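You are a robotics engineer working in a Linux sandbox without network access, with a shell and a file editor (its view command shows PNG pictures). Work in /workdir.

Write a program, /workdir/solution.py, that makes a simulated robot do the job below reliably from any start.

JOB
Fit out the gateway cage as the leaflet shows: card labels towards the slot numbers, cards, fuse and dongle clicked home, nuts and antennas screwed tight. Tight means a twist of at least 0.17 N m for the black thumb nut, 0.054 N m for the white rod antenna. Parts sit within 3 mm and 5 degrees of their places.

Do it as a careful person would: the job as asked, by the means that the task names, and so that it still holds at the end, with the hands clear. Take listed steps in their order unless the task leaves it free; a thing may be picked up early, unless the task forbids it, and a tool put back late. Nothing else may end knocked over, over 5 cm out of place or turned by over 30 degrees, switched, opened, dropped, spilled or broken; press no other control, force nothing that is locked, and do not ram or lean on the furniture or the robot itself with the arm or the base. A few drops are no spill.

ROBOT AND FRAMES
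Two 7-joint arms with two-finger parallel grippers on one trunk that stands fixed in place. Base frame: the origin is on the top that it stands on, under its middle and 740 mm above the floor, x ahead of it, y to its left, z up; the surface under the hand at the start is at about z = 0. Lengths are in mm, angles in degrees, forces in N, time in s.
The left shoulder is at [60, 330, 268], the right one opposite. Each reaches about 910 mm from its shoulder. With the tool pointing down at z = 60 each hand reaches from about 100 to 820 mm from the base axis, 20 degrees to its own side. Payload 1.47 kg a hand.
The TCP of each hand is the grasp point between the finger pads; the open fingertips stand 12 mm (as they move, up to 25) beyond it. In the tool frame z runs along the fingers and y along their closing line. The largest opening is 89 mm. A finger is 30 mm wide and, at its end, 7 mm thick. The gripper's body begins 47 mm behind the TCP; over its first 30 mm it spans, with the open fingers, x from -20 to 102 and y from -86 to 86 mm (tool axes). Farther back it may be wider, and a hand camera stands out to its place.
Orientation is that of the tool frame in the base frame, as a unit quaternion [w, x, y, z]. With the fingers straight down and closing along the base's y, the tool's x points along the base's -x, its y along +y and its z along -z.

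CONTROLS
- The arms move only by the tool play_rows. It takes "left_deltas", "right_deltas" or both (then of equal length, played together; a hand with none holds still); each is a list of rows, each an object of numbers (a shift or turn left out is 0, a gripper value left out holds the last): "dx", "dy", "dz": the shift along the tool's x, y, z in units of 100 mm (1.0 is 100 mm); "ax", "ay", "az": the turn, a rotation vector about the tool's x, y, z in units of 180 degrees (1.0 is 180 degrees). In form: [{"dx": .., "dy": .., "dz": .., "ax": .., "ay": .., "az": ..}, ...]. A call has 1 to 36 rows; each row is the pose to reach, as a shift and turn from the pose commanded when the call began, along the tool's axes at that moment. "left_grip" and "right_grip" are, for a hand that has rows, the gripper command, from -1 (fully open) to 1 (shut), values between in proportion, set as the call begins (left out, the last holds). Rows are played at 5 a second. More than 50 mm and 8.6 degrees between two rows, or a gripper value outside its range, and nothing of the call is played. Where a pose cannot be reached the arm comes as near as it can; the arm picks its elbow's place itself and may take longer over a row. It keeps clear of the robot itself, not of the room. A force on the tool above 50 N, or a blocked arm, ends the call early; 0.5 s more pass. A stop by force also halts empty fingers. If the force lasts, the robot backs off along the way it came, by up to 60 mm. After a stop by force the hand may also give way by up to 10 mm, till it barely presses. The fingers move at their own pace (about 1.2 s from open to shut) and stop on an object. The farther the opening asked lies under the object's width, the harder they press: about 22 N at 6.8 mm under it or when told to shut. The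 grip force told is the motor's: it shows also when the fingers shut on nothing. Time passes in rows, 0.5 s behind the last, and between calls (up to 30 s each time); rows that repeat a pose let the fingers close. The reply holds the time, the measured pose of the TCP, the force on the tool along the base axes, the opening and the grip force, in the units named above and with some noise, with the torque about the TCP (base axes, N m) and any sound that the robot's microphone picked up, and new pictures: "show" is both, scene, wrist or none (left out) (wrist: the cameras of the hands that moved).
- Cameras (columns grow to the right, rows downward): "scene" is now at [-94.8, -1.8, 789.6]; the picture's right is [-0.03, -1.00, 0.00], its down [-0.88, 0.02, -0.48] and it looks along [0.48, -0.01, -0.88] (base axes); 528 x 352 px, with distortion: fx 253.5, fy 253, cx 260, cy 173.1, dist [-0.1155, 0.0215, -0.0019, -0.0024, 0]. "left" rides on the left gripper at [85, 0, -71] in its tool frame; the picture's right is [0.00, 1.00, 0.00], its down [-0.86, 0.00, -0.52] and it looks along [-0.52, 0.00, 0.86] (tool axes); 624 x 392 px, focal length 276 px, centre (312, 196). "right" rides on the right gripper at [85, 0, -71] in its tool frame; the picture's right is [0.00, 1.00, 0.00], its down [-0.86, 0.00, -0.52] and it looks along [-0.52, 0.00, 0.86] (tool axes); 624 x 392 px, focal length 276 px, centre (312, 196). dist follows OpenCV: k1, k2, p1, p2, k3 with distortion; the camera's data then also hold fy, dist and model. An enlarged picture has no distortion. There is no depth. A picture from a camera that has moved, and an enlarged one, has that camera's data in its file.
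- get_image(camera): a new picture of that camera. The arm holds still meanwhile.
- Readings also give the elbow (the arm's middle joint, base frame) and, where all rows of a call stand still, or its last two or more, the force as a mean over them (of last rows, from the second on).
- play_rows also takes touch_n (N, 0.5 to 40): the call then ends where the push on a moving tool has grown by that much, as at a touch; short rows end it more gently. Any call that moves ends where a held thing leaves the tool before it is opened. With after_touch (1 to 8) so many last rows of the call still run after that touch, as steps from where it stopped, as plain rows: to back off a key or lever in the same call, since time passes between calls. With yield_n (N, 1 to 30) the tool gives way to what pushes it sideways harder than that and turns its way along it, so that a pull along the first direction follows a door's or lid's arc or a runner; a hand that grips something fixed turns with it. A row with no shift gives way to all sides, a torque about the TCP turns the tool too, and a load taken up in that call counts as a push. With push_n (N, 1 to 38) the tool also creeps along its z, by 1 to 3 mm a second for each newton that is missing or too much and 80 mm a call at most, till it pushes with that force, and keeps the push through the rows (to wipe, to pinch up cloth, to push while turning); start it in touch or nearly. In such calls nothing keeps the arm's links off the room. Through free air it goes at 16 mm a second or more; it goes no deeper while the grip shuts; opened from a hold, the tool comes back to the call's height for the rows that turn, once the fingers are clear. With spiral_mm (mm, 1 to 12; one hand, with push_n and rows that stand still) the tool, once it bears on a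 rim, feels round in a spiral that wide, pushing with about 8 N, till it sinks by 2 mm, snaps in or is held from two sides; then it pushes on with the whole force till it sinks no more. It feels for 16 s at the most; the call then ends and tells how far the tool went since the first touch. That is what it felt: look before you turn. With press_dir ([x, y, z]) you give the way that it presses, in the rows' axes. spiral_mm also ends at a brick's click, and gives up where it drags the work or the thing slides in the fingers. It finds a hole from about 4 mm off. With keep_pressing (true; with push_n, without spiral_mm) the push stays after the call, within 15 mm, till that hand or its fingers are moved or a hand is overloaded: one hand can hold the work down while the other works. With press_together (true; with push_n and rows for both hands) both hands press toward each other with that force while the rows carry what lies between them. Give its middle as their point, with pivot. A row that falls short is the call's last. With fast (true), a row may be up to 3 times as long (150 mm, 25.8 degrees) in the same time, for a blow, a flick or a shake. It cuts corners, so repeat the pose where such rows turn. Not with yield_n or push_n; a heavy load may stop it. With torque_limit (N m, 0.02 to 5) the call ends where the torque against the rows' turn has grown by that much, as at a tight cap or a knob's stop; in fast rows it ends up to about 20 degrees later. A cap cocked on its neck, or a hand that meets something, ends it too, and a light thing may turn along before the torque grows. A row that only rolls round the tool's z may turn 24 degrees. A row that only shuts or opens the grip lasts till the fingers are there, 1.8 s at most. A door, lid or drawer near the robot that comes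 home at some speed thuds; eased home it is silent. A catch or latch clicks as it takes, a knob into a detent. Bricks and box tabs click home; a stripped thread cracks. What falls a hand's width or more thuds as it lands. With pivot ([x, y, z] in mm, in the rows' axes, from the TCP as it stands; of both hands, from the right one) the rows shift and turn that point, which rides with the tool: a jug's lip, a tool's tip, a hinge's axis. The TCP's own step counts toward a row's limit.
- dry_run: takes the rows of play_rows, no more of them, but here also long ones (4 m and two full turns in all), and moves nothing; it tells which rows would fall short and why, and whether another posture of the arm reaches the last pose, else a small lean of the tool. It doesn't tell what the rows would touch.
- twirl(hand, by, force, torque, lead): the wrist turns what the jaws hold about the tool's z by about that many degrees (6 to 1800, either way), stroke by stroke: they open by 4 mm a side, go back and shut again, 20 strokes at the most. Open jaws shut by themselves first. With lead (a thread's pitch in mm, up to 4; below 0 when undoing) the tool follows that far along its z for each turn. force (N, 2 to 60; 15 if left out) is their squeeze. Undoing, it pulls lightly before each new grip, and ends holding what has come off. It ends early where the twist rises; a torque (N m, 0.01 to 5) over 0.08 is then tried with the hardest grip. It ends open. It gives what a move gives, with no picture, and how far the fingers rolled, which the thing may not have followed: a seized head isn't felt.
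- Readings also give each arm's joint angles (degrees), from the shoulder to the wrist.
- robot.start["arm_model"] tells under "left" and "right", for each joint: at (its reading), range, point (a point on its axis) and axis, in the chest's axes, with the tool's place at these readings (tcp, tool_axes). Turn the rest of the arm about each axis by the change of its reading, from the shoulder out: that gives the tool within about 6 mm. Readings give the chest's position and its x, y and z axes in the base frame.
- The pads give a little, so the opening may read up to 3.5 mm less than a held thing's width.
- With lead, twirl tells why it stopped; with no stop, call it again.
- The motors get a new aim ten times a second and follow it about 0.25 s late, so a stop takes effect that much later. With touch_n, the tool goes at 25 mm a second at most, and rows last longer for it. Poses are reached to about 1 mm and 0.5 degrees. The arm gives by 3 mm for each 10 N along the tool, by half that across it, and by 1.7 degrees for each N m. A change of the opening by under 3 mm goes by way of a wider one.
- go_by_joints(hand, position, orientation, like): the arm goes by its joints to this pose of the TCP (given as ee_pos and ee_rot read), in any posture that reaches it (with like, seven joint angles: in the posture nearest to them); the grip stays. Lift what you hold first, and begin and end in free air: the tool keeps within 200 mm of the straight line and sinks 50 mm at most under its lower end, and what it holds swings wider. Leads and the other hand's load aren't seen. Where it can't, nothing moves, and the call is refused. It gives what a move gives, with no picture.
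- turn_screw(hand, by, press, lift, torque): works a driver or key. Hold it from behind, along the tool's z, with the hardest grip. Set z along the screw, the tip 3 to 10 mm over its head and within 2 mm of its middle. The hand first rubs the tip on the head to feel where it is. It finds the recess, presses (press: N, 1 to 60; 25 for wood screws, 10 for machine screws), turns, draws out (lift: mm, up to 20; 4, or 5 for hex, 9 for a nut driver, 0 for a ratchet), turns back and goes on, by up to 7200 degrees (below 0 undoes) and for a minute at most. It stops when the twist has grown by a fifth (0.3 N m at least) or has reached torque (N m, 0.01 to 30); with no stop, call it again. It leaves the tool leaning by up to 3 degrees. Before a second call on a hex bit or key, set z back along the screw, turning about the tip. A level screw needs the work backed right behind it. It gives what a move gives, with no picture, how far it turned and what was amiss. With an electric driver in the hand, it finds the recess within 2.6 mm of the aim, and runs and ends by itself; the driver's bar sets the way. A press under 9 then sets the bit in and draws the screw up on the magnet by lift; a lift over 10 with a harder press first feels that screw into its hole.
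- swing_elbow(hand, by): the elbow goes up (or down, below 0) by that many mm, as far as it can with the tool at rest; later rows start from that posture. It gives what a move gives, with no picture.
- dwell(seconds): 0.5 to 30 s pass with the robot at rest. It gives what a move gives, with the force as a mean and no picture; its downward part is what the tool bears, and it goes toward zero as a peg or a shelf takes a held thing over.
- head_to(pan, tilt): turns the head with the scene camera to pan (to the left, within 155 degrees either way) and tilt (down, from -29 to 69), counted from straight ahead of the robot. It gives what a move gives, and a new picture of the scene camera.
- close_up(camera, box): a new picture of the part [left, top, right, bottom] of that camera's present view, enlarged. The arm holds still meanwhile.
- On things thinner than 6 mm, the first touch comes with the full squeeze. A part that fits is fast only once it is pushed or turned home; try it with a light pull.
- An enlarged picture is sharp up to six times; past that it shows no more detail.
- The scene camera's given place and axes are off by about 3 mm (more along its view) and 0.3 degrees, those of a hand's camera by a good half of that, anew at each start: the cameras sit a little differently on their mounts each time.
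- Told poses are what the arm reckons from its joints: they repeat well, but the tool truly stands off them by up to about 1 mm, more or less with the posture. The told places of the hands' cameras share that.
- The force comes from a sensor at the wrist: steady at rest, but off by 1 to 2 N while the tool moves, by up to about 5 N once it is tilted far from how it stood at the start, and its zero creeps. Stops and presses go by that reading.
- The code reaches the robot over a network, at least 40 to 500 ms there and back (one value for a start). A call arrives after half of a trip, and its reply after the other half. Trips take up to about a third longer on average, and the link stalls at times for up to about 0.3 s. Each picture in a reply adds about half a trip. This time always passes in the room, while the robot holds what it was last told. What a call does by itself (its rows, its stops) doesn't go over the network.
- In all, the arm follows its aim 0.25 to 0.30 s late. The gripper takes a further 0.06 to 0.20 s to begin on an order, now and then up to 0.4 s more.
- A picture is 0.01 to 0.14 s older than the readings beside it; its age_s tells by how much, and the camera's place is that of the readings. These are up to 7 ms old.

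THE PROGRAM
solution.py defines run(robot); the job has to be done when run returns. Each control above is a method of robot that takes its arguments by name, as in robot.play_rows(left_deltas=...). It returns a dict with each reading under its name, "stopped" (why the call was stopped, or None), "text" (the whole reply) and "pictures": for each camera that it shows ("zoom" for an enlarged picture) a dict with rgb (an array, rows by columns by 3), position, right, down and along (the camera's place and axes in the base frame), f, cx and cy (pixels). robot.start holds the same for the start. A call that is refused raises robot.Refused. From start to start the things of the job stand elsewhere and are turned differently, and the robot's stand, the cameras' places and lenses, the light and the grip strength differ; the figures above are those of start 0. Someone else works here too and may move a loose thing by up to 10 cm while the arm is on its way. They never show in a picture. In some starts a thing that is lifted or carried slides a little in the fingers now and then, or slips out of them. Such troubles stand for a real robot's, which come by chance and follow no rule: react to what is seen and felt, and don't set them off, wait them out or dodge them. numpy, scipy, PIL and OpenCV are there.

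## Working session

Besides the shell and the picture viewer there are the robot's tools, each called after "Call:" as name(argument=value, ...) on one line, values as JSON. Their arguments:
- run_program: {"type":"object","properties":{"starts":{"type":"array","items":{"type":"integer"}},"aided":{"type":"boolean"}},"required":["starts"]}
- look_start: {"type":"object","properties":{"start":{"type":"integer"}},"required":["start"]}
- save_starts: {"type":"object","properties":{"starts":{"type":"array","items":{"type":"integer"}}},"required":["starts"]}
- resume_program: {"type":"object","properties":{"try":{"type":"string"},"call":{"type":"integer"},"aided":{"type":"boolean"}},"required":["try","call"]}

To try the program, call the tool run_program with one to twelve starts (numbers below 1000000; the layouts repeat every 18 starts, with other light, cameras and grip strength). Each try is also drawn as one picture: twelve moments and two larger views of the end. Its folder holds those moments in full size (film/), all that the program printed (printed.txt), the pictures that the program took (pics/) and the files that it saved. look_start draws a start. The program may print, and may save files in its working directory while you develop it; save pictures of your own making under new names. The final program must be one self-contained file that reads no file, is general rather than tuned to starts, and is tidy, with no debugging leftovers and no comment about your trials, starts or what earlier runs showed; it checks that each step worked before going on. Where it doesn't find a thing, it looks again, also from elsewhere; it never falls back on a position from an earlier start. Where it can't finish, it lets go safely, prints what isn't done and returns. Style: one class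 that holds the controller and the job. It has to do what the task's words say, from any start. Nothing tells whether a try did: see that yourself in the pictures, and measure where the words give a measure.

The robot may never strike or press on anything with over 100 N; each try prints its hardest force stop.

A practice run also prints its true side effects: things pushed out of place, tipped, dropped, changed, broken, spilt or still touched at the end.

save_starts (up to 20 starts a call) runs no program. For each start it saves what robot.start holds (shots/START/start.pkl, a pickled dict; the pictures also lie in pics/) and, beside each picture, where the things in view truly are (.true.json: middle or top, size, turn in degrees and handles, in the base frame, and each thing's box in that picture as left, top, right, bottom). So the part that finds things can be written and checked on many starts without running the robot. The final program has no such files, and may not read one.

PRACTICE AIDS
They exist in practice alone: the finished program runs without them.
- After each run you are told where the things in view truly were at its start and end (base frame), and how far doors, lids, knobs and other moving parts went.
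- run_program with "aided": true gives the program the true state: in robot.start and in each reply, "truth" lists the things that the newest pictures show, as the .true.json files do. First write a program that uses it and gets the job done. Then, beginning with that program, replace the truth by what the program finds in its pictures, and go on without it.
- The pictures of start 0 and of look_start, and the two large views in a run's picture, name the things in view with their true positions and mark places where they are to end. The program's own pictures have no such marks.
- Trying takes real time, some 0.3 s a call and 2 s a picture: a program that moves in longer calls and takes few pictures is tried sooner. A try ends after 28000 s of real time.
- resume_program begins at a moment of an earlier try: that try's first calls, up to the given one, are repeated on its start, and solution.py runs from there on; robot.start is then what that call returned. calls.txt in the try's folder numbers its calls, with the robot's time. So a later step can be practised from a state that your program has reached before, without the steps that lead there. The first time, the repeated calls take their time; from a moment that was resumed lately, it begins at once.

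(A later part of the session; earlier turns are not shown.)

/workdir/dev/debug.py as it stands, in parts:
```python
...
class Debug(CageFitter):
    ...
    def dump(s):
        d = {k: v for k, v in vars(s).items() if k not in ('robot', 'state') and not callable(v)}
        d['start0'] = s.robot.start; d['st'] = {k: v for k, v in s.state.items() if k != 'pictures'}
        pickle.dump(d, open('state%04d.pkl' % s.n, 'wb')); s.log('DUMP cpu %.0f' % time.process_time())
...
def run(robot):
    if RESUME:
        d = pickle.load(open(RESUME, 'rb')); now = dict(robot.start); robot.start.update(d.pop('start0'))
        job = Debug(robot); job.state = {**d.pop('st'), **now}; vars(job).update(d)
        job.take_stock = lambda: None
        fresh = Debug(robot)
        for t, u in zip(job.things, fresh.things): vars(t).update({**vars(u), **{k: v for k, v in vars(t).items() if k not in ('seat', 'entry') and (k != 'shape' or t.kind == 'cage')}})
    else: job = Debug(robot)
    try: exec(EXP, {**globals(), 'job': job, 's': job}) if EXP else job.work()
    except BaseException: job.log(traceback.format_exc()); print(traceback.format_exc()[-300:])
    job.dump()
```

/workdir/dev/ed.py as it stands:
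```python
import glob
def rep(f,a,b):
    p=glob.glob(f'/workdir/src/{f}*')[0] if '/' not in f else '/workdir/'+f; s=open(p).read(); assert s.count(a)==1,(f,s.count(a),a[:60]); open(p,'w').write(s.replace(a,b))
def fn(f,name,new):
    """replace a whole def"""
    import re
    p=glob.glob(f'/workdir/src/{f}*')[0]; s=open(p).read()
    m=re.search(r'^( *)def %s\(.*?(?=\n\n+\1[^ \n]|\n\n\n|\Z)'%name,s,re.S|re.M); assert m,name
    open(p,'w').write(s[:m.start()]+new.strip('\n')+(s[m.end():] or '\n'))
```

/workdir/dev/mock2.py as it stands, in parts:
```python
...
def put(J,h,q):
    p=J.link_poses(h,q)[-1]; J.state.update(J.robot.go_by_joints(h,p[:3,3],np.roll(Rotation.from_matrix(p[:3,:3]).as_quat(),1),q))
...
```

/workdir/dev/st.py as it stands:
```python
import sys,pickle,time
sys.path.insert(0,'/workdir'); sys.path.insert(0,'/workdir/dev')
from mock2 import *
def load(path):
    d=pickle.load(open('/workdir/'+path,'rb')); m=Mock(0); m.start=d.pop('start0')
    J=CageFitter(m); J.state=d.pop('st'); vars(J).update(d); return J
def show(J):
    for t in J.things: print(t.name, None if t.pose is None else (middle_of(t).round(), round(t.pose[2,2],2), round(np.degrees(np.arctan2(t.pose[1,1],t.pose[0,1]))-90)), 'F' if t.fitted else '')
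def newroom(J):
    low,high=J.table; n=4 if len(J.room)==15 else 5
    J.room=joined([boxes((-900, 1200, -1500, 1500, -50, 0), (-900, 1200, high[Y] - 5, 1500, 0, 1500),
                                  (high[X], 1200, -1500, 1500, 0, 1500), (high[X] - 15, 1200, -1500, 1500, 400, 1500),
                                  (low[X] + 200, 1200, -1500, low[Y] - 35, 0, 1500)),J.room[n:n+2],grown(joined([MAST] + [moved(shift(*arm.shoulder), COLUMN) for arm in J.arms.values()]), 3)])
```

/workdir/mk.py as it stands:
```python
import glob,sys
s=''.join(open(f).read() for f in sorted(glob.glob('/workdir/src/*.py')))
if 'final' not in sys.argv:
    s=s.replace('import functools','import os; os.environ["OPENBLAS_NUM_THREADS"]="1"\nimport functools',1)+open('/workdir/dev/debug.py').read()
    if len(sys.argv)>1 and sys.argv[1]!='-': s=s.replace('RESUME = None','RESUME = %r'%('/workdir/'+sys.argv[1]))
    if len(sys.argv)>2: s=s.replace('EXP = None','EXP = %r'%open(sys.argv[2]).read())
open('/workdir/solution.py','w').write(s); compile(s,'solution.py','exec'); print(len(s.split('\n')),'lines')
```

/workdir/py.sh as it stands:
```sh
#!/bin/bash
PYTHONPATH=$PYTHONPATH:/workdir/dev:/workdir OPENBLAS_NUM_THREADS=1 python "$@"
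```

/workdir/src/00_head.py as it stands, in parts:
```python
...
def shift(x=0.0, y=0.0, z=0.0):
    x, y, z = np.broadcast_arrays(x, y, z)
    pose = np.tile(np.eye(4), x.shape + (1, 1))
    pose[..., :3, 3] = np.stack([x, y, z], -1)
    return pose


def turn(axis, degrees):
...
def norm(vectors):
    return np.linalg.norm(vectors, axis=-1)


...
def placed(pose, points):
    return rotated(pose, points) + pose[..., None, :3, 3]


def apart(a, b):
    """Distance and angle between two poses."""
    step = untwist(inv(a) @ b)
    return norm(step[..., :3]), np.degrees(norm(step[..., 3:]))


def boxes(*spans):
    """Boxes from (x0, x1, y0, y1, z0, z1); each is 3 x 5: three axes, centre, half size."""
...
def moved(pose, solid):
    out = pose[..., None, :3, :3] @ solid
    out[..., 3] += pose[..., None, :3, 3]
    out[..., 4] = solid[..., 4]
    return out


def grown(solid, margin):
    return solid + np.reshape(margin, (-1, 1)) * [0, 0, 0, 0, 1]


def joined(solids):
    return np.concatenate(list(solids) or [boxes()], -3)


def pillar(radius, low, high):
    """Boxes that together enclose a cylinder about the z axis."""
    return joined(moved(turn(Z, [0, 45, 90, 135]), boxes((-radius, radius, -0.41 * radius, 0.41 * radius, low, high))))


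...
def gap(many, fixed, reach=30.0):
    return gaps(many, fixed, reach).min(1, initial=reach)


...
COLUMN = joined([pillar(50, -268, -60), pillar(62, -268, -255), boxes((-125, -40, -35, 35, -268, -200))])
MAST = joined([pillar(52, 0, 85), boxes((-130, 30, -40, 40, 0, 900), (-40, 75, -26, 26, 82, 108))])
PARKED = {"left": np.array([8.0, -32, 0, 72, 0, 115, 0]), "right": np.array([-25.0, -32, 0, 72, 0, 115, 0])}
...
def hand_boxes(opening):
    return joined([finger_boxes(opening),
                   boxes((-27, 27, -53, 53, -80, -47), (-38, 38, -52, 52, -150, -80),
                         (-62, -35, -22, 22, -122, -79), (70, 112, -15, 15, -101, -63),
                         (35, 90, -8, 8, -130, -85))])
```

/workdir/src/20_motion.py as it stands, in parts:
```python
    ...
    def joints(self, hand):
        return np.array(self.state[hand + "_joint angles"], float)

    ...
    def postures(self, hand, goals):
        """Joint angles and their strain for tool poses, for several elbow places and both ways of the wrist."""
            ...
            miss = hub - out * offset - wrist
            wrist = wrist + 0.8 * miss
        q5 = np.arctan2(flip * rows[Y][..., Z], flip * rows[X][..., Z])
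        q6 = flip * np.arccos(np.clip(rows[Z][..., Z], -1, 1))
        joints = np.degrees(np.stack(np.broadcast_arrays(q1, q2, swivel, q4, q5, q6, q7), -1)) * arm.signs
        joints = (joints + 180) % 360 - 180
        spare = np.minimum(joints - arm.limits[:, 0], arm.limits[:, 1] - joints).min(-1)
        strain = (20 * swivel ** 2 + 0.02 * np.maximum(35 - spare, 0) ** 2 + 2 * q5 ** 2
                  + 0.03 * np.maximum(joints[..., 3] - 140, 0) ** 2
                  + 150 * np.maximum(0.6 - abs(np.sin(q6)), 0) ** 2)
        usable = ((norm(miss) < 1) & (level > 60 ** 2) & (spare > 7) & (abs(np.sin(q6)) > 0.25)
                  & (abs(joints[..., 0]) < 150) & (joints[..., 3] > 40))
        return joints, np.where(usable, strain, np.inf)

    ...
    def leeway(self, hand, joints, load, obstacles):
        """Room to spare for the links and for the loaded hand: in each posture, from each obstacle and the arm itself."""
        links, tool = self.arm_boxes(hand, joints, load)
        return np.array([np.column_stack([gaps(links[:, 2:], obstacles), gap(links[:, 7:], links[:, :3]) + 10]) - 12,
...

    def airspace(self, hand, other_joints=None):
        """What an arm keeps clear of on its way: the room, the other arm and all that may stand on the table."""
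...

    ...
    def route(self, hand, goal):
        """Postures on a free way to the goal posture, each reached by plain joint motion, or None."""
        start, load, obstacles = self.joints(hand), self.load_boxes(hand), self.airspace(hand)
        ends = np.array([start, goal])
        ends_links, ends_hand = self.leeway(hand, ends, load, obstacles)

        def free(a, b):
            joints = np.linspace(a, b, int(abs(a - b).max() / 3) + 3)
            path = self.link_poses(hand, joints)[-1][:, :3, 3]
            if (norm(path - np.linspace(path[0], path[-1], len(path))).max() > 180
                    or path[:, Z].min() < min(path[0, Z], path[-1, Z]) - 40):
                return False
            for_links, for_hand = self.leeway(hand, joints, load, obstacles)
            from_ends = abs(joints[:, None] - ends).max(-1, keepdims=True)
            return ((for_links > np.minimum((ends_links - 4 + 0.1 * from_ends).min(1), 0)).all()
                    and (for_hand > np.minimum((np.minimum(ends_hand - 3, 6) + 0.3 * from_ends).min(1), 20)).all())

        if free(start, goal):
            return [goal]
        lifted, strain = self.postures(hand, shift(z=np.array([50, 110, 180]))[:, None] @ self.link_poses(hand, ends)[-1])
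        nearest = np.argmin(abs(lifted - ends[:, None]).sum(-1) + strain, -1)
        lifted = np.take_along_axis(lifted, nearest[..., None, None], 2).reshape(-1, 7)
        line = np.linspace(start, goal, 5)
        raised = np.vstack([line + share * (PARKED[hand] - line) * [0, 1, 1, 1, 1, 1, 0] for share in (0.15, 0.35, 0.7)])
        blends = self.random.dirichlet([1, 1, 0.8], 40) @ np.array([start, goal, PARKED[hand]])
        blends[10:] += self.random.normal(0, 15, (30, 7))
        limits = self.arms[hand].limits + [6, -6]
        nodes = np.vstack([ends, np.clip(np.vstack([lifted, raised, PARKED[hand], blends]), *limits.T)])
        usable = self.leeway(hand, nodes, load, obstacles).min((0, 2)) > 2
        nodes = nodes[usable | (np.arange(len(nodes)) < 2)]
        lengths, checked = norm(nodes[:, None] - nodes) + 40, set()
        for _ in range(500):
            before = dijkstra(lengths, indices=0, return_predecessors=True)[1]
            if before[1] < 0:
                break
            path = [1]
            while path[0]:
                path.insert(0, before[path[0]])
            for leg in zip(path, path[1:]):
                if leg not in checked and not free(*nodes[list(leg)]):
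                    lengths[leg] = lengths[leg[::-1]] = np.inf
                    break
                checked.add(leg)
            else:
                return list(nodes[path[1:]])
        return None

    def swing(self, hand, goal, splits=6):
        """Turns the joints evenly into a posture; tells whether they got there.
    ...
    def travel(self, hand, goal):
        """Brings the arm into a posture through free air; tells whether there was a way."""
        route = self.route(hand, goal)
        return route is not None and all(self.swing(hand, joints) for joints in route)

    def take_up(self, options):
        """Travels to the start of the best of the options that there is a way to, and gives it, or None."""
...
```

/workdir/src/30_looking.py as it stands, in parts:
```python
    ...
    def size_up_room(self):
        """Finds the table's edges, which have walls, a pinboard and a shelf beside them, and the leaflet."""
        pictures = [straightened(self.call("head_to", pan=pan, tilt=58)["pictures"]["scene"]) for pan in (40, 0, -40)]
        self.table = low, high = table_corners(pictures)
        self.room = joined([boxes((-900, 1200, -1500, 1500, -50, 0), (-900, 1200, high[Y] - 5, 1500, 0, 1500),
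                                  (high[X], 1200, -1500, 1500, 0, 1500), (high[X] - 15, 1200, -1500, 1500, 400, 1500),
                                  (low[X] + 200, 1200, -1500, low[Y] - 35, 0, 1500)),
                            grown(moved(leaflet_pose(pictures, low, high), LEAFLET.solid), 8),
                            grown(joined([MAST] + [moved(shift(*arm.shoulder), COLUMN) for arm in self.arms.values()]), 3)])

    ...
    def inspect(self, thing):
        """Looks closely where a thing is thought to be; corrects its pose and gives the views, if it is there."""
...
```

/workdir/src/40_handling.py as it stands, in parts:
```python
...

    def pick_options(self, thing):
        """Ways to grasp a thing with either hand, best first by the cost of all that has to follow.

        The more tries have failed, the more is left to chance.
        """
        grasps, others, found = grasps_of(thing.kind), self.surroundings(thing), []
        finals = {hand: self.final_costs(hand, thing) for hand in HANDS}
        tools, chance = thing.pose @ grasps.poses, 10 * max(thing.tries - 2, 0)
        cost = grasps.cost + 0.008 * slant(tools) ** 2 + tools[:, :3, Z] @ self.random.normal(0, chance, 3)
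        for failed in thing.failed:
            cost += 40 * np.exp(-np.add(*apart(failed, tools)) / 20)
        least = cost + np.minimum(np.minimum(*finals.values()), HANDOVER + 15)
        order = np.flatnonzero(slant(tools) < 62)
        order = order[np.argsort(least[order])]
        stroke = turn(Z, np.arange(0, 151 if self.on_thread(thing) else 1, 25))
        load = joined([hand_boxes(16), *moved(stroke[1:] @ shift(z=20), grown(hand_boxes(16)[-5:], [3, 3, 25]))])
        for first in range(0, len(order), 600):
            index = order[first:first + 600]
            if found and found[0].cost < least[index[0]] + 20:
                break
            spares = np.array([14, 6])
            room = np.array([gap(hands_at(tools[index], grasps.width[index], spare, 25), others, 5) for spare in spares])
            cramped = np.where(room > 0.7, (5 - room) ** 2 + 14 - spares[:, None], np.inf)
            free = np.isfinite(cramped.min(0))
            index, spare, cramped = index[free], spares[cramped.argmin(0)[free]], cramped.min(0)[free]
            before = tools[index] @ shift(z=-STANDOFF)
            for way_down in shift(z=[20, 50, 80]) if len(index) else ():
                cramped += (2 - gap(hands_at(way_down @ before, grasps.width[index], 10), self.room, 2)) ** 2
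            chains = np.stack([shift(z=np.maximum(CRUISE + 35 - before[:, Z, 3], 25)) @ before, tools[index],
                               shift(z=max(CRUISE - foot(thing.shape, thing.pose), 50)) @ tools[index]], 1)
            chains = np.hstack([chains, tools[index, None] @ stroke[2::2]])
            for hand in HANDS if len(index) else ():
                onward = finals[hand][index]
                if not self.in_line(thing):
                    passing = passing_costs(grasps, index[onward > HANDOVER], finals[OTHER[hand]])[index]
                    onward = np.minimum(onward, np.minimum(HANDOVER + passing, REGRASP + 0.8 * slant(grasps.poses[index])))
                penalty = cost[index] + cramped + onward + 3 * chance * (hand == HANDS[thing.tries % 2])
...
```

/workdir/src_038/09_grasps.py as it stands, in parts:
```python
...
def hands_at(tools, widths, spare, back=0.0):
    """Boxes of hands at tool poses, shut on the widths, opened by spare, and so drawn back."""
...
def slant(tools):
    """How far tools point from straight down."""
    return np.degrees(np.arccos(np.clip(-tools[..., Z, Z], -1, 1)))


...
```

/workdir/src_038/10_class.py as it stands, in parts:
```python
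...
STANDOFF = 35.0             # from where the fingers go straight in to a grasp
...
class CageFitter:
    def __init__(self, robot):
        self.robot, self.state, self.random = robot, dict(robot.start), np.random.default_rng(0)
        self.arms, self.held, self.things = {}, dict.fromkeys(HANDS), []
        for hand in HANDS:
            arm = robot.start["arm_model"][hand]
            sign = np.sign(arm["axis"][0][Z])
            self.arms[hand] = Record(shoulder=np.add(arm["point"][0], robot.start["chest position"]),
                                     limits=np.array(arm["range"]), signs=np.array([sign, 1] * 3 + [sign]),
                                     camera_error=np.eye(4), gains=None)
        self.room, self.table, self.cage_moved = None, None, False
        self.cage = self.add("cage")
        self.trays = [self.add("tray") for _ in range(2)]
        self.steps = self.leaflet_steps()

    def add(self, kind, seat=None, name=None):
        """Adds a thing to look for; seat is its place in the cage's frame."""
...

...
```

```bash
cd /workdir; cat > dev/t36.py <<'E'
from st import *
import re
R=pickle.load(open('runs/039_start11/dry.pkl','rb'))
for r in R[:3]+R[50:51]: print(r[0],r[1],r[4][:600]); print()
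E
./py.sh dev/t36.py
```

```text
right [ 60. 330.   0.] right hand would fall short: row 27, 28, 29, 30, 31, 32, 33, 34, 35 (row 27: the arm would meet the robot's body; short by 4.0 mm and 0.0 degrees; no clear posture reaches the last pose from here; it does with the tool turned by [10.0, 28.0, 0.0] degrees about the base axes)

right [  60. -330.    0.] right hand would fall short: row 28, 29, 30, 31, 32, 33, 34, 35 (row 28: the arm would meet the robot's body; short by 4.0 mm and 0.0 degrees; no clear posture reaches the last pose from here)

right [0. 0. 0.] every row is in reach

left [0. 0. 0.] every row is in reach
```

```bash
cd /workdir; cat > dev/t36.py <<'E'
from st import *
import re
np.set_printoptions(precision=0,suppress=True,linewidth=200)
J=load('runs/038_start135/state1089.pkl'); newroom(J)
R=sum([pickle.load(open(f'runs/039_start{n}/dry.pkl','rb')) for n in (11,9)],[])
D=[]
for h,c,T,q,text in R:
    m=re.search(r'\(row (\d+): ([^;]*); short by ([\d.]+)',text)
    if m: k=max(0,int(m[1])-1-int(round(float(m[3])/2))); why=m[2][-12:]
    else: k=len(T)-1; why='ok'
    B=moved(T[k],hand_boxes(28)); g=np.array([gap(B[None,i:i+1],J.room[7:],60)[0] for i in range(len(B))])
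    j,s=J.postures(h,T[k]); j=j[abs(j-q[-1]).sum(1).argmin()]
    lw=J.leeway(h,j[None],hand_boxes(28),J.room[7:])
    D.append((int(c[1])//330*(1 if h=='left' else -1),why,round(g.min()),int(g.argmin()),round(lw[0].min()),round(lw[1,0,-1]),k,round(slant(T[k])),int(j[3]),T[k],c))
pickle.dump(D,open('data/dry.pkl','wb'))
import collections
G=collections.defaultdict(list)
for d in D: G[(d[0]!=0,d[1],d[3]%5 if d[3]<10 else d[3])].append(d[2])
for k in sorted(G): print(k,sorted(G[k]))
E
./py.sh dev/t36.py
```

```text
(False, 'ok', 0) [-7, -6, -1, 1, 3, 3, 7]
(False, 'ok', 1) [-2]
(False, 'ok', 2) [-1, 9]
(False, 'ok', 3) [-2]
(False, 'ok', 4) [-14, -14, -13, -13, -12, -9, -8, -8, -5, -5, -4]
(False, 'ok', 10) [-7, -6, -2, 0, 0, 3, 6, 6, 7, 7, 8, 9, 10, 10, 15, 19, 26]
(False, 'ok', 11) [4, 8, 17, 48]
(False, 'ok', 12) [-3, -3, 4, 11]
(False, 'ok', 13) [-13, -12, 0, 2, 4, 4, 7, 8, 9, 11, 11, 11, 19]
(True, 'ok', 2) [48]
(True, 'ok', 10) [11]
(True, 'ok', 11) [6]
(True, 'ok', 12) [-1]
(True, 'ok', 13) [0, 8, 9, 13, 14, 19, 20]
(True, "robot's body", 0) [12, 12, 15, 17, 17, 18, 18, 19, 19, 20, 21, 23, 24, 24, 24, 24, 25, 26, 26, 27, 29, 30]
(True, "robot's body", 1) [12, 22, 23, 25]
(True, "robot's body", 4) [7, 8, 8, 9, 9, 10, 11, 11, 11, 12, 13, 13, 13, 13, 13, 13, 14, 14, 14, 16, 16, 17, 17, 17, 18, 18, 19, 19, 20, 20, 21, 21, 23, 27, 28]
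(True, "robot's body", 10) [8, 9, 11, 16, 17, 20]
(True, "robot's body", 11) [-2, 6, 8, 9, 10, 11, 15, 19, 20]
(True, "robot's body", 12) [3, 6, 6, 7, 7, 13]
(True, "robot's body", 13) [-4, 0, 0, 2, 2, 4, 5, 7, 7, 7, 7, 8, 9, 9, 10, 10, 10, 11, 13, 13, 14, 14, 14, 16, 17, 22, 22]
```

```bash
cd /workdir; cat > dev/t37.py <<'E'
from st import *
from scipy.optimize import least_squares
np.set_printoptions(precision=0,suppress=True,linewidth=200)
D=[d for d in pickle.load(open('data/dry.pkl','rb')) if d[1]!='ok']
T=np.array([d[-2] for d in D]); C=np.array([d[-1] for d in D]); own=np.array([d[0] for d in D])
def res(p,each=False):
    P=np.array([[0,p[0],p[1]],[0,-p[0],p[1]],[0,p[3],p[4]],[0,-p[3],p[4]],[p[6],0,p[7]],[p[9],0,p[10]]]); r=np.array([p[2],p[2],p[5],p[5],p[8],p[11]])
    d=norm((placed(T,P)-C[:,None])[...,:2])-r
    return d if each else d.min(1)
best=None; rng=np.random.default_rng(0)
for i in range(60):
    s=least_squares(res,np.array([20,0,100,40,-60,100,85,-75,80,-20,-100,100])+rng.normal(0,12,12),loss='soft_l1',f_scale=2)
    if best is None or s.cost<best.cost: best=s
print(best.x,np.percentile(res(best.x),[0,5,25,50,75,95,100]),np.bincount(res(best.x,1).argmin(1)))
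for o in (1,-1): print(o,np.percentile(res(best.x)[own==o],[0,5,25,50,75,95,100]))
for w in (28,45,60,75,89):
    g=np.array([gap(moved(t,hand_boxes(w))[None],moved(shift(*c),pillar(50,0,208)),80)[0] for t,c in zip(T,C)])
    print(w,np.percentile(g,[0,5,25,50,75,95,100]))
E
./py.sh dev/t37.py
```

```text
[   9.    8.  104.   63.  -35.   77.   92.  -89.   90.  -17. -102.  114.] [-14.  -7.  -2.  -0.   2.   6.  12.] [29 20 11 19 25  5]
1 [-14.  -8.  -4.  -1.   2.   7.  11.]
-1 [-12.  -6.  -1.   1.   2.   5.  12.]
28 [-0.  6. 12. 17. 23. 30. 33.]
45 [-0.  5. 11. 16. 21. 27. 32.]
60 [-0.  2.  9. 13. 19. 26. 33.]
75 [-5. -1.  8. 12. 17. 26. 36.]
89 [-7. -2.  7. 12. 17. 28. 44.]
```

```bash
cd /workdir
cat > dev/e1.py <<'E'
from ed import *
rep('40','''        for failed in thing.failed:
            cost += 40 * np.exp(-np.add(*apart(failed, tools)) / 20)
''','''        for failed, flip in itertools.product(thing.failed, turn(Z, [0, 180])):
            cost += 40 * np.exp(-np.add(*apart(failed @ flip, tools)) / 20)
''')
rep('40','''            spares = np.array([14, 6])
            room = np.array([gap(hands_at(tools[index], grasps.width[index], spare, 25), others, 5) for spare in spares])
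            cramped = np.where(room > 0.7, (5 - room) ** 2 + 14 - spares[:, None], np.inf)
            free = np.isfinite(cramped.min(0))
            index, spare, cramped = index[free], spares[cramped.argmin(0)[free]], cramped.min(0)[free]
            before = tools[index] @ shift(z=-STANDOFF)
            for way_down in shift(z=[20, 50, 80]) if len(index) else ():
                cramped += (2 - gap(hands_at(way_down @ before, grasps.width[index], 10), self.room, 2)) ** 2
''','''            cramped, spare = self.elbow_room(tools[index], grasps.width[index], others)
            index, spare, cramped = (values[np.isfinite(cramped)] for values in (index, spare, cramped))
            before = tools[index] @ shift(z=-STANDOFF)
''')
rep('40','''    def pick_options(self, thing):''','''    def crampedness(self, tools, widths, others):
        """How cramped a hand is at each grasp and on the way down to it, and how much wider its fingers can open."""
        spares = np.array([14, 6])
        room = np.array([gap(hands_at(tools, widths, spare, 25), others, 5) for spare in spares])
        cost = np.where(room > 0.7, (5 - room) ** 2 + 14 - spares[:, None], np.inf)
        cost += 0.15 * (32 - gap(hands_at(tools, widths, 10), self.columns, 32)) ** 2
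        for height in (20, 50, 80):
            cost += (2 - gap(hands_at(shift(z=height) @ tools @ shift(z=-STANDOFF), widths, 10), self.room, 2)) ** 2
        return cost.min(0), spares[cost.argmin(0)]

    def pick_options(self, thing):''')
rep('40','self.elbow_room(','self.crampedness(')
rep('30','''grown(joined([MAST] + [moved(shift(*arm.shoulder), COLUMN) for arm in self.arms.values()]), 3)])''','''grown(joined([MAST, self.columns]), 3)])''')
rep('10','''        self.room, self.table,''','''        self.columns = joined(moved(shift(*arm.shoulder), COLUMN) for arm in self.arms.values())
        self.room, self.table,''')
rep('20','''                  + 0.03 * np.maximum(joints[..., 3] - 140, 0) ** 2
''','''                  + 0.03 * np.maximum(joints[..., 3] - 140, 0) ** 2 + 0.03 * np.maximum(abs(joints[..., 0]) - 110, 0) ** 2
''')
E
./py.sh dev/e1.py; python mk.py; cat > dev/t38.py <<'E'
from st import *
np.set_printoptions(precision=1,suppress=True,linewidth=200)
J=load('runs/038_start101/state1090.pkl'); newroom(J)
t=[t for t in J.things if t.kind=='fuse'][0]; t.tries=1
put(J,'left',PARKED['left']); put(J,'right',np.array([144,-13,4,140,-9,92,149.])); J.state['right_gripper_width']=28
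t0=time.time(); O=J.pick_options(t); print(time.time()-t0)
for o in O[:80:8]:
    t0=time.time(); print(o.hand,round(o.cost),o.poses[1][:3,2],o.joints[1].round(),gap(moved(o.poses[1],hand_boxes(28))[None],J.columns,50),[len(J.route(o.hand,o.joints[0]) or []) for _ in range(3)],round(time.time()-t0,1))
print([len(J.route('right',PARKED['right']) or []) for _ in range(10)])
E
./py.sh dev/t38.py
```

```text
2099 lines
9.859105110168457
right 107 [-0.4 -0.4 -0.8] [  85.   18.  -20.  151. -157.  -45.    0.] [25.5] [0, 0, 0] 0.8
right 111 [-0.3 -0.5 -0.8] [ 82. -20.   0. 173.  14.  58.  13.] [27.7] [0, 4, 0] 1.9
right 112 [-0.3 -0.5 -0.8] [ 95. -19. -15. 173.   8.  55.  17.] [26.3] [4, 0, 0] 1.7
right 113 [-0.3 -0.5 -0.8] [ 81. -21.   0. 173.  13.  59.  13.] [31.7] [0, 0, 4] 1.9
right 114 [-0.3 -0.5 -0.8] [ 70. -24.  15. 174.  20.  61.   9.] [27.2] [0, 0, 4] 1.8
right 115 [-0.3 -0.5 -0.8] [ 51. -22.  35. 172.  27.  61.   2.] [28.2] [0, 4, 0] 2.0
right 117 [-0.3 -0.5 -0.8] [ 82. -24.   0. 174.  13.  60.  14.] [28.2] [0, 0, 3] 1.7
right 117 [-0.3 -0.5 -0.8] [ 69. -24.  15. 174.  20.  62.   9.] [28.2] [3, 0, 0] 1.8
right 118 [ 0.4 -0.3 -0.9] [114. -18.  15. 173.  -6.  54. 162.] [24.7] [1, 1, 1] 0.0
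right 118 [-0.3 -0.5 -0.8] [ 81. -19.   0. 172.  13.  58.  13.] [33.2] [0, 0, 0] 2.3
[0, 0, 0, 0, 0, 0, 0, 0, 0, 0]
```

```bash
cd /workdir; cat > dev/t39.py <<'E'
from st import *
import inspect,textwrap,solution
np.set_printoptions(precision=1,suppress=True,linewidth=200)
J=load('runs/038_start101/state1090.pkl'); newroom(J)
src=textwrap.dedent(inspect.getsource(CageFitter.route))
old='''    blends = self.random.dirichlet([1, 1, 0.8], 40) @ np.array([start, goal, PARKED[hand]])
    blends[10:] += self.random.normal(0, 15, (30, 7))
'''
assert old in src
V={'old':old,
 'd.5':'''    blends = self.random.dirichlet([0.5, 0.5, 0.4], 90) @ np.array([start, goal, PARKED[hand]])
    blends[10:] += self.random.normal(0, 15, (80, 7))
''',
 'd.3':'''    blends = self.random.dirichlet([0.3, 0.3, 0.25], 120) @ np.array([start, goal, PARKED[hand]])
    blends[10:] += self.random.normal(0, 20, (110, 7))
''',
 'd.3b':'''    blends = self.random.dirichlet([0.3, 0.3, 0.25], 120) @ np.array([start, goal, PARKED[hand]])
    blends[10:] += self.random.normal(0, 30, (110, 7))
'''}
S=np.array([144,-13,4,140,-9,92,149.]); J.state['right_gripper_width']=28; put(J,'left',PARKED['left'])
print(J.leeway('right',S[None],hand_boxes(28),J.airspace('right')).min(-1))
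for k,v in V.items():
    ns=dict(vars(solution)); exec(src.replace(old,v),ns)
    for a,b in ((S,PARKED['right']),(S,np.array([78,-10,-19,152,-166,-64,23.])),(PARKED['right'],np.array([78,-10,-19,152,-166,-64,23.]))):
        put(J,'right',a); t0=time.time(); print(k,[len(ns['route'](J,'right',b) or []) for _ in range(10)],round((time.time()-t0)/10,1))
E
./py.sh dev/t39.py
```

```text
[[18.]
 [25.]]
old [0, 4, 0, 0, 0, 0, 3, 4, 0, 4] 0.7
old [0, 0, 0, 0, 0, 0, 0, 0, 0, 0] 0.4
old [3, 3, 3, 3, 3, 3, 3, 3, 3, 3] 0.1
d.5 [0, 0, 0, 0, 2, 3, 0, 0, 0, 0] 0.9
d.5 [0, 0, 0, 0, 0, 0, 0, 0, 0, 0] 0.7
d.5 [3, 3, 3, 3, 3, 3, 3, 3, 3, 3] 0.2
d.3 [0, 3, 0, 0, 3, 0, 0, 0, 2, 0] 0.8
d.3 [0, 0, 0, 0, 0, 0, 0, 0, 0, 0] 0.7
d.3 [3, 3, 3, 3, 3, 3, 3, 3, 3, 3] 0.2
d.3b [2, 3, 0, 0, 2, 3, 2, 2, 0, 3] 0.6
d.3b [0, 0, 3, 0, 0, 0, 0, 0, 5, 0] 0.6
d.3b [3, 3, 3, 3, 3, 3, 3, 3, 3, 3] 0.2
```

```bash
cd /workdir; cat > dev/t39.py <<'E'
from st import *
import inspect,textwrap,solution
np.set_printoptions(precision=1,suppress=True,linewidth=200)
J=load('runs/038_start101/state1090.pkl'); newroom(J)
src=textwrap.dedent(inspect.getsource(CageFitter.route)).replace('            break\n        path','            return [0]*99\n        path')
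V={'old':[],
 'lift':[('[50, 110, 180]','[50, 110, 180, 260, 340]')],
 'cap':[('range(500)','range(3000)')],
 'm12':[('.min(1), 20)','.min(1), 12)')],
 'dev':[('> 180','> 1800'),('- 40)','- 400)')],
 'trail':[('PARKED[hand], blends]','PARKED[hand], blends,[[67,-19,2,115,5,100,122],[68,-26,0,92,2,108,122],[84,-73,10,131,1,87,116],[143,-19,6,127,-9,110,145]]]')],
}
S=np.array([144,-13,4,140,-9,92,149.]); J.state['right_gripper_width']=28; put(J,'left',PARKED['left'])
for k,v in V.items():
    s=src
    for a,b in v: assert a in s; s=s.replace(a,b)
    ns=dict(vars(solution)); exec(s,ns)
    for a,b in ((S,PARKED['right']),(S,np.array([78,-10,-19,152,-166,-64,23.]))):
        put(J,'right',a); t0=time.time(); print(k,[len(ns['route'](J,'right',b) or []) for _ in range(10)],round((time.time()-t0)/10,1))
E
./py.sh dev/t39.py
```

```text
old [99, 4, 99, 99, 99, 99, 3, 4, 99, 4] 0.7
old [99, 99, 99, 99, 99, 99, 99, 99, 99, 99] 0.4
lift [3, 3, 99, 99, 99, 99, 3, 99, 99, 99] 0.8
lift [99, 99, 99, 99, 99, 99, 99, 99, 99, 99] 0.7
cap [99, 99, 3, 99, 99, 99, 99, 99, 99, 99] 0.7
cap [99, 99, 99, 99, 99, 99, 99, 99, 99, 99] 0.5
m12 [3, 99, 3, 99, 99, 99, 99, 99, 99, 99] 0.7
m12 [99, 99, 99, 99, 99, 99, 99, 99, 99, 99] 0.5
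dev [99, 99, 99, 99, 99, 99, 99, 99, 2, 99] 1.7
dev [99, 99, 99, 99, 99, 99, 99, 99, 99, 99] 1.1
trail [3, 3, 3, 3, 3, 3, 3, 3, 3, 3] 0.7
trail [5, 5, 5, 5, 5, 5, 99, 99, 99, 99] 0.6
```

```bash
cd /workdir; cat > dev/e1.py <<'E'
from ed import *
rep('20','''        limits = self.arms[hand].limits + [6, -6]
        nodes = np.vstack([ends, np.clip(np.vstack([lifted, raised, PARKED[hand], blends]), *limits.T)])
''','''        limits, trail = self.arms[hand].limits + [6, -6], self.arms[hand].trail[-10:]
        nodes = np.vstack([ends, np.clip(np.vstack([lifted, raised, PARKED[hand], blends, *trail]), *limits.T)])
''')
rep('20','''        route = self.route(hand, goal)
        return route is not None and all(self.swing(hand, joints) for joints in route)
''','''        route = self.route(hand, goal)
        self.arms[hand].trail += route
        return bool(route) and all(self.swing(hand, joints) for joints in route)
''')
rep('20','''                return list(nodes[path[1:]])
        return None''','''                return list(nodes[path[1:]])
        return []''')
rep('20','''each reached by plain joint motion, or None."""''','''each reached by plain joint motion; none if there is no way."""''')
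rep('10','''camera_error=np.eye(4), gains=None)''','''trail=[], camera_error=np.eye(4), gains=None)''')
rep('dev/st.py','''vars(J).update(d); return J''','''vars(J).update(d)
    for a in J.arms.values(): vars(a).setdefault('trail',[])
    return J''')
rep('dev/debug.py','''        fresh = Debug(robot)
''','''        fresh = Debug(robot)
        for a in job.arms.values(): vars(a).setdefault('trail', [])
        if len(job.room) == 15:
            low, high = job.table
            job.room = joined([job.room[:6], boxes((high[X] - 15, 1200, -1500, 1500, 400, 1500)), grown(joined([MAST, job.columns]), 3)])
''')
E
./py.sh dev/e1.py; cat src/07_views.py
```

```text
# ---------------------------------------------------------------- pictures

EDGE_TURN = 10.0    # weight of an edge's direction against its place in a look-up
SHEET = 2000.0      # spacing that keeps views and colours apart in a look-up
UNHIDDEN = 15       # the bit of a pixel that the robot doesn't cover
MAT = np.array([86.0, 110.0, 122.0])


def white_balance(pictures):
    """Gains that bring the table's mat to its usual colour."""
    pixels = np.vstack([picture["rgb"][::6, ::6].reshape(-1, 3) for picture in pictures]) + 1.0
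    blueness = pixels[:, 2] / pixels[:, 0]
    gains = MAT / np.median(pixels[blueness > np.percentile(blueness, 60)], 0)
    return np.clip(gains / gains[1], 0.88, 1.12) * np.clip(gains[1], 0.8, 1.25)


def colour_bits(image):
    """For each pixel, one bit for each colour of the palette that it may be."""
    hue, saturation, value = cv2.split(cv2.cvtColor(image, cv2.COLOR_RGB2HSV))
    hue = (hue + 30) % 360 - 30
    bits = np.zeros(hue.shape, np.uint16)
    for bit, (name, (h0, h1, s0, s1, v0, v1)) in enumerate(PALETTE.items()):
        match = (hue >= h0) & (hue <= h1) & (saturation >= s0) & (saturation <= s1) & (value >= v0) & (value <= v1)
        if name == "black":
            match |= (saturation < 0.16) & (value < 92)
        bits |= match.astype(np.uint16) << bit
    return bits


def edge_bits(inside, outside):
    """The colours that an edge may bound: metal mirrors any, black shines grey and white is shaded."""
    value = inside.max(1)
    dull = np.ptp(inside, axis=1) < 0.16 * value
    return (colour_bits(np.vstack([inside, np.zeros((1, 3), np.float32)])[None])[0, :-1] | 1 << METAL | 1 << GREY
            | (dull & (value < np.minimum(outside.max(1), 130))) << BLACK
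            | (dull & (value > 70) | (inside.min(1) > outside.min(1) + 25)) << WHITE)


def camera_pose(picture):
    pose = shift(*picture["position"])
    axes = np.column_stack([picture["right"], picture["down"], picture["along"]])
    pose[:3, :3] = Rotation.from_matrix(axes).as_matrix()
    return pose


def pixels_at(image, uv):
    """Interpolated pixel values at a list of picture points."""
    count = len(uv)
    grid = np.resize(uv.astype(np.float32), (count // 1024 + 1, 1024, 2))
    values = cv2.remap(image, grid, None, cv2.INTER_LINEAR, borderMode=cv2.BORDER_REPLICATE)
    return values.reshape((-1,) + image.shape[2:])[:count]


def make_view(picture, pose, gains, blockers):
    """A picture with its colour classes and its edge points, each listed once for either side."""
    image = cv2.GaussianBlur(picture["rgb"].astype(np.float32), (0, 0), 0.9)
    gx, gy = (cv2.Scharr(image, cv2.CV_32F, *order, scale=1 / 32) for order in ((1, 0), (0, 1)))
    xx, yy, xy = dot(gx, gx), dot(gy, gy), dot(gx, gy)
    strength = np.sqrt((xx + yy + np.hypot(xx - yy, 2 * xy)) / 6)
    rows, columns = np.nonzero(strength[2:-2, 2:-2] > 1.2 + 3.5 * np.percentile(strength[::4, ::4], 25))
    at = (rows + 2, columns + 2)
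    angle = np.arctan2(2 * xy[at], xx[at] - yy[at]) / 2
    uv, normal = np.column_stack(at[::-1]), np.column_stack([np.cos(angle), np.sin(angle)])
    here, before, after = strength[at], pixels_at(strength, uv - normal), pixels_at(strength, uv + normal)
    crest = (here > before) & (here >= after)
    offset = (after - before)[crest] / (2 * (2 * here - before - after)[crest])
    uv, normal = uv[crest] + offset[:, None] * normal[crest], normal[crest]
    uv, normal = np.vstack([uv, uv]), np.vstack([normal, -normal])
    image *= gains
    inside, outside = pixels_at(image, uv - 2 * normal), pixels_at(image, uv + 2 * normal)
    view = Record(pose=pose, eye=pose[:3, 3], f=picture["f"], centre=np.array([picture["cx"], picture["cy"]]) - 0.5,
                  size=np.array(image.shape[1::-1]), blockers=blockers,
                  edges=np.column_stack([uv, EDGE_TURN * normal]), edge_colours=edge_bits(inside, outside))
    free = ~hidden(view.eye, view.eye + 700 * rays_of(view, 8), blockers)
    view.colours = (colour_bits(image) | 1 << UNHIDDEN) * full_size(view, free.astype(np.uint8))
    return view


def rays_of(view, step):
    """Lines of sight through a grid of pixels."""
    grid = (np.stack(np.meshgrid(*[np.arange(step / 2 - 0.5, n, step) for n in view.size]), -1) - view.centre) / view.f
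    return rotated(view.pose, unit(np.dstack([grid, np.ones(grid.shape[:2])])))


def full_size(view, grid):
    return cv2.resize(grid, view.size, interpolation=cv2.INTER_NEAREST)


def lowest_seen(view, solid):
    """For each pixel, the height down to which it looks steeply and past the boxes."""
    rays = 1000 * rays_of(view, 4)
    heights = view.eye[Z] + rays[..., Z] * free_share(view.eye, view.eye + rays, solid)
    return full_size(view, np.where(rays[..., Z] < -620, heights, np.inf).astype(np.float32))


def project(view, points):
    """Picture points, depths, and whether they fall inside the picture."""
    local = (points - view.eye) @ view.pose[:3, :3]
    depth = np.maximum(local[..., Z], 1.0)
    uv = view.centre + view.f * local[..., :2] / depth[..., None]
    return uv, depth, ((uv > 3) & (uv < view.size - 4)).all(-1) & (depth > 20)


def in_the_way(eye, centre, radius, solid):
    """Those boxes that may hide part of a ball from the eye."""
    half = solid[..., 4] + radius
    start, end = (dot(np.swapaxes(solid[..., :3], 1, 2), (point - solid[..., 3])[:, None]) for point in (eye, centre))
    pace = 1 / (end - start + 1e-12)
    enter, leave = (-start * pace - half * abs(pace)).max(1), (-start * pace + half * abs(pace)).min(1)
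    return solid[np.maximum(enter, 0) < np.minimum(leave, 1)]


def outline(shape, pose, eye, others):
    """Edge points of a model that an eye sees, with their outward normals, in the model's frame."""
    edges, back = shape.edges, inv(pose)
    local_eye = placed(back, eye[None])[0]
    sight = unit(local_eye - edges.point)
    front_a, front_b = dot(sight, edges.face_a) > 0, dot(sight, edges.face_b) > 0
    outward = unit(np.cross(edges.along, sight))
    outward[dot(outward, edges.face_a + edges.face_b) < 0] *= -1
    shown = np.where(edges.radius > 0, (front_a != front_b) | ~edges.face_a.any(1), front_a | front_b)
    index = np.flatnonzero(shown & (abs(dot(sight, edges.along)) < 0.97))
    points = edges.point[index] + edges.radius[index, None] * outward[index]
    others = in_the_way(eye, placed(pose, shape.centre[None])[0], shape.radius, others)
    free = ~hidden(local_eye, points, joined([shape.opaque, moved(back, others)]))
    return index[free], points[free], outward[index[free]]


def evidence(shape, views, around=None, reach=0.0):
    """The edge points of the views that have a model's colours, ready for look-up."""
    rows = [np.full((1, 4), -1e6)]
    for number, view in enumerate(views):
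        near = True
        if around is not None:
            uv, depth, _ = project(view, around)
            near = norm(view.edges[:, :2] - uv) < 1.6 * view.f * reach / depth
        for colour in np.unique(shape.edges.colour):
            chosen = near & (view.edge_colours >> colour & 1 > 0)
            rows.append(view.edges[chosen] + [SHEET * number, SHEET * colour, 0, 0])
    return Record(views=views, tree=cKDTree(np.vstack(rows), balanced_tree=False, compact_nodes=False))


def sightings(shape, pose, views, others, most):
    """The model's edge points that show in the views, as flat arrays."""
    rows, middle = [], placed(pose, shape.centre[None])[0]
    for number, view in enumerate(views):
        uv, depth, _ = project(view, middle)
        if (abs(uv - view.size / 2) < view.size / 2 + view.f * shape.radius / depth).all():
            index, points, outward = outline(shape, pose, view.eye, joined([others, view.blockers]))
            inside = project(view, placed(pose, points))[2]
            rows.append((np.full(inside.sum(), number), index[inside], points[inside], outward[inside]))
    if sum(len(row[0]) for row in rows) < 12:
        return None
    number, index, points, outward = map(np.concatenate, zip(*rows))
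    keep = np.random.default_rng(0).permutation(len(number))[:most]
    number, index = number[keep], index[keep]
    return Record(view=number, index=index, point=points[keep], outward=outward[keep], total=len(points),
                  sheet=SHEET * np.column_stack([number, shape.edges.colour[index]]),
                  camera=np.array([view.pose for view in views])[number],
                  f=np.array([view.f for view in views])[number],
                  centre=np.array([view.centre for view in views])[number])


def misfit(seen, pose, tree, reach):
    """How far out the nearest like edge lies from each sighted point (mm), and mm per pixel."""
    local = ((placed(pose, seen.point) - seen.camera[:, :3, 3])[:, None] @ seen.camera[:, :3, :3])[:, 0]
    normal = (rotated(pose, seen.outward)[:, None] @ seen.camera[:, :3, :2])[:, 0]
    depth = np.maximum(local[:, Z], 1.0)
    uv = seen.sheet + seen.centre + seen.f[:, None] * local[:, :2] / depth[:, None]
    pixel, normal = depth * norm(normal) / seen.f, unit(normal)
    distance, nearest = tree.query(np.column_stack([uv, EDGE_TURN * normal]),
                                   distance_upper_bound=6 + reach / np.median(pixel))
    found = tree.data[np.minimum(nearest, tree.n - 1)]
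    across = dot(found[:, :2] - uv, normal)
    beside = norm(found[:, :2] - uv - across[:, None] * normal)
    alike = (np.isfinite(distance) & (dot(found[:, 2:], normal) > 0.87 * EDGE_TURN)
             & (beside < 2 + 0.6 * reach / pixel))
    return np.where(alike, across * pixel, 1e3), pixel


def fit(shape, pose, proof, others, slack, scales=(4, 2, 1, 0.4), most=700, frame=np.eye(4)):
    """Moves a model onto the edges in the views, from coarse to fine scales (mm).

    slack is how far it may move along and about the axes of a frame within it (mm, degrees).
    """
    prior, axes = pose, frame[:3, :3].T
    strain = np.block([[axes, np.cross(frame[:3, 3], axes)], [np.zeros((3, 3)), np.degrees(axes)]]) / np.c_[list(slack)]
    stiffness = strain.T @ strain
    seen, seen_at = None, None
    for scale in scales:
        if seen is None or np.hypot(*apart(seen_at, pose)) > 3:
            seen, seen_at = sightings(shape, pose, proof.views, others, most), pose
        if seen is None:
            return Record(pose=pose, score=0.0, total=0)
        slopes = np.column_stack([seen.outward, np.cross(seen.point, seen.outward)])
        for _ in range(6):
            error, pixel = misfit(seen, pose, proof.tree, 2.5 * scale)
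            width = np.maximum(scale, 0.7 * pixel)
            weight = np.exp(-0.5 * (error / (1.3 * width)) ** 2) / width ** 2 * min(1, 100 / len(error))
            curvature = slopes.T @ (weight[:, None] * slopes) + stiffness
            pull = slopes.T @ (weight * error) - stiffness @ untwist(inv(prior) @ pose)
            damping = np.diag(np.repeat([1, shape.radius ** 2], 3)) * 0.05 / scale ** 2
            step = np.linalg.solve(curvature + damping, pull)
            pose = pose @ twist(step)
            if norm(step[:3]) + shape.radius * norm(step[3:]) < 0.1 * scale:
                break
    error, pixel = misfit(seen, pose, proof.tree, 1.0)
    match = np.exp(-0.5 * (error / np.maximum(max(scales[-1], 0.5), 0.7 * pixel)) ** 2)
    return Record(pose=pose, score=match.mean(), total=seen.total, seen=seen, match=match)


def mount_error(shape, pose, proof, others, slack):
    """How a camera truly sits against its told place, from its views of one thing all round."""
    stiffness = np.diag(1 / (np.array([*slack, 2, 2, 2, 0.3, 0.3, 0.3]) * np.tile(np.repeat([1, np.pi / 180], 3), 2)) ** 2)
    seen = sightings(shape, pose, proof.views, others, 4000)
    told, total = seen.camera, np.zeros(12)
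    point, outward = (dot((inv(told) @ pose)[:, :3], np.column_stack([rows, np.full(len(rows), one)])[:, None])
                      for rows, one in ((seen.point, 1), (seen.outward, 0)))
    slopes = np.column_stack([seen.outward, np.cross(seen.point, seen.outward), -outward, -np.cross(point, outward)])
    for scale in np.repeat([2, 1, 0.5, 0.3], 5):
        seen.camera = told @ twist(total[6:])
        error, pixel = misfit(seen, pose @ twist(total[:6]), proof.tree, 2.5 * scale)
        width = np.maximum(scale, 0.5 * pixel)
        weight = 0.2 * np.exp(-0.5 * (error / (1.3 * width)) ** 2) / width ** 2
        total += np.linalg.solve(slopes.T @ (weight[:, None] * slopes) + stiffness,
                                 slopes.T @ (weight * error) - stiffness @ total)
    return twist(total[6:]), pose @ twist(total[:6])
```

```bash
cd /workdir; ls runs/038_start83/dbg | grep loc; python -c "
import cv2,numpy as np
a=[cv2.imread('runs/038_start83/dbg/%s_j2_loc.jpg'%n) for n in ('0725','0838')]
cv2.imwrite('v/b.png',np.vstack(a))"; grep "lock bar" runs/038_start83/log.txt | sed -E 's/ +/ /g' | cut -c1-150 | sed -n '1,3p;19,40p'
```

```text
0163_j2_loc.jpg
0725_j2_loc.jpg
0731_j2_loc.jpg
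0737_j2_loc.jpg
0838_j2_loc.jpg
0853_j2_loc.jpg
0860_j1_loc.jpg
0860_j3_loc.jpg
0878_j2_loc.jpg
0903_j2_loc.jpg
0911_j1_loc.jpg
0911_j3_loc.jpg
0920_hold_loc.jpg
0930_hold_loc.jpg
0935_hold_loc.jpg
0947_j1_loc.jpg
163 256 JUDGE lock bar 2 merit 0.72 score 0.96 n 522 at [214.3 274.7 17.1] up 1.00 fc 0 moved [ 0.1 0.8 0.6 4.1 -0.8 0.2]
716 1104 PART lock bar
725 1118 JUDGE lock bar 2 merit 0.33 score 0.69 n 379 at [203. 275.7 21. ] up 1.00 fc 0 moved [ -1. -11.5 3.8 -2. 0.2 0.2]
860 1334 JUDGE lock bar 1 merit 0.71 score 0.86 n 224 at [200.5 274.2 19.4] up 0.00 fc 0 moved [ 0.1 1.4 -0.1 -0.1 -0.1 0.3]
867 1347 SAY the lock bar slipped out of the fingers
867 1347 PART lock bar
878 1363 JUDGE lock bar 2 merit 0.00 score 0.54 n 784 at [196.2 271.3 15.1] up -0.45 fc 0 moved [-2.8 2.1 -3.9 26.7 0.1 -0.1]
903 1391 JUDGE lock bar 2 merit 0.92 score 0.94 n 813 at [211. 272.8 16.1] up 1.00 fc 0 moved [-0.6 0.6 -0.3 4.2 -0.2 0.1]
903 1391 PICK lock bar 80 left cost 67 w 14.2 28.2 [ 0. -0. 3.1] [ 0. -0. -1.] [ 83.2 -10.2 -55. 161.3 161.9 -26.3 135.1]
911 1405 JUDGE lock bar 3 merit 0.88 score 0.93 n 1046 at [210.8 272.8 15.7] up 1.00 fc 0 moved [-0.1 -0.1 -0.4 0.5 0.1 -0. ]
911 1405 JUDGE lock bar 1 merit 0.83 score 0.99 n 232 at [210.7 272.9 15.9] up 1.00 fc 0 moved [-0.1 -0.1 0.2 0. 0.3 0. ]
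920 1418 HOLD lock bar score 0.95 n 160 fc 0 [-0.3 -0.1 -0. 0. -0.3 0. ]
930 1428 HOLD lock bar score 0.95 n 157 fc 0 [-0.1 0.1 0. -0. -0.1 -0.1]
935 1433 HOLD lock bar score 0.94 n 164 fc 0 [-0. 0.2 1.3 -0.1 0.2 0. ]
947 1447 JUDGE lock bar 1 merit 0.82 score 0.91 n 227 at [244. -19.7 86.1] up 1.00 fc 0 moved [-0.2 -0.6 1.1 0.1 -0.2 0. ]
947 1447 SAY the lock bar is fitted
```

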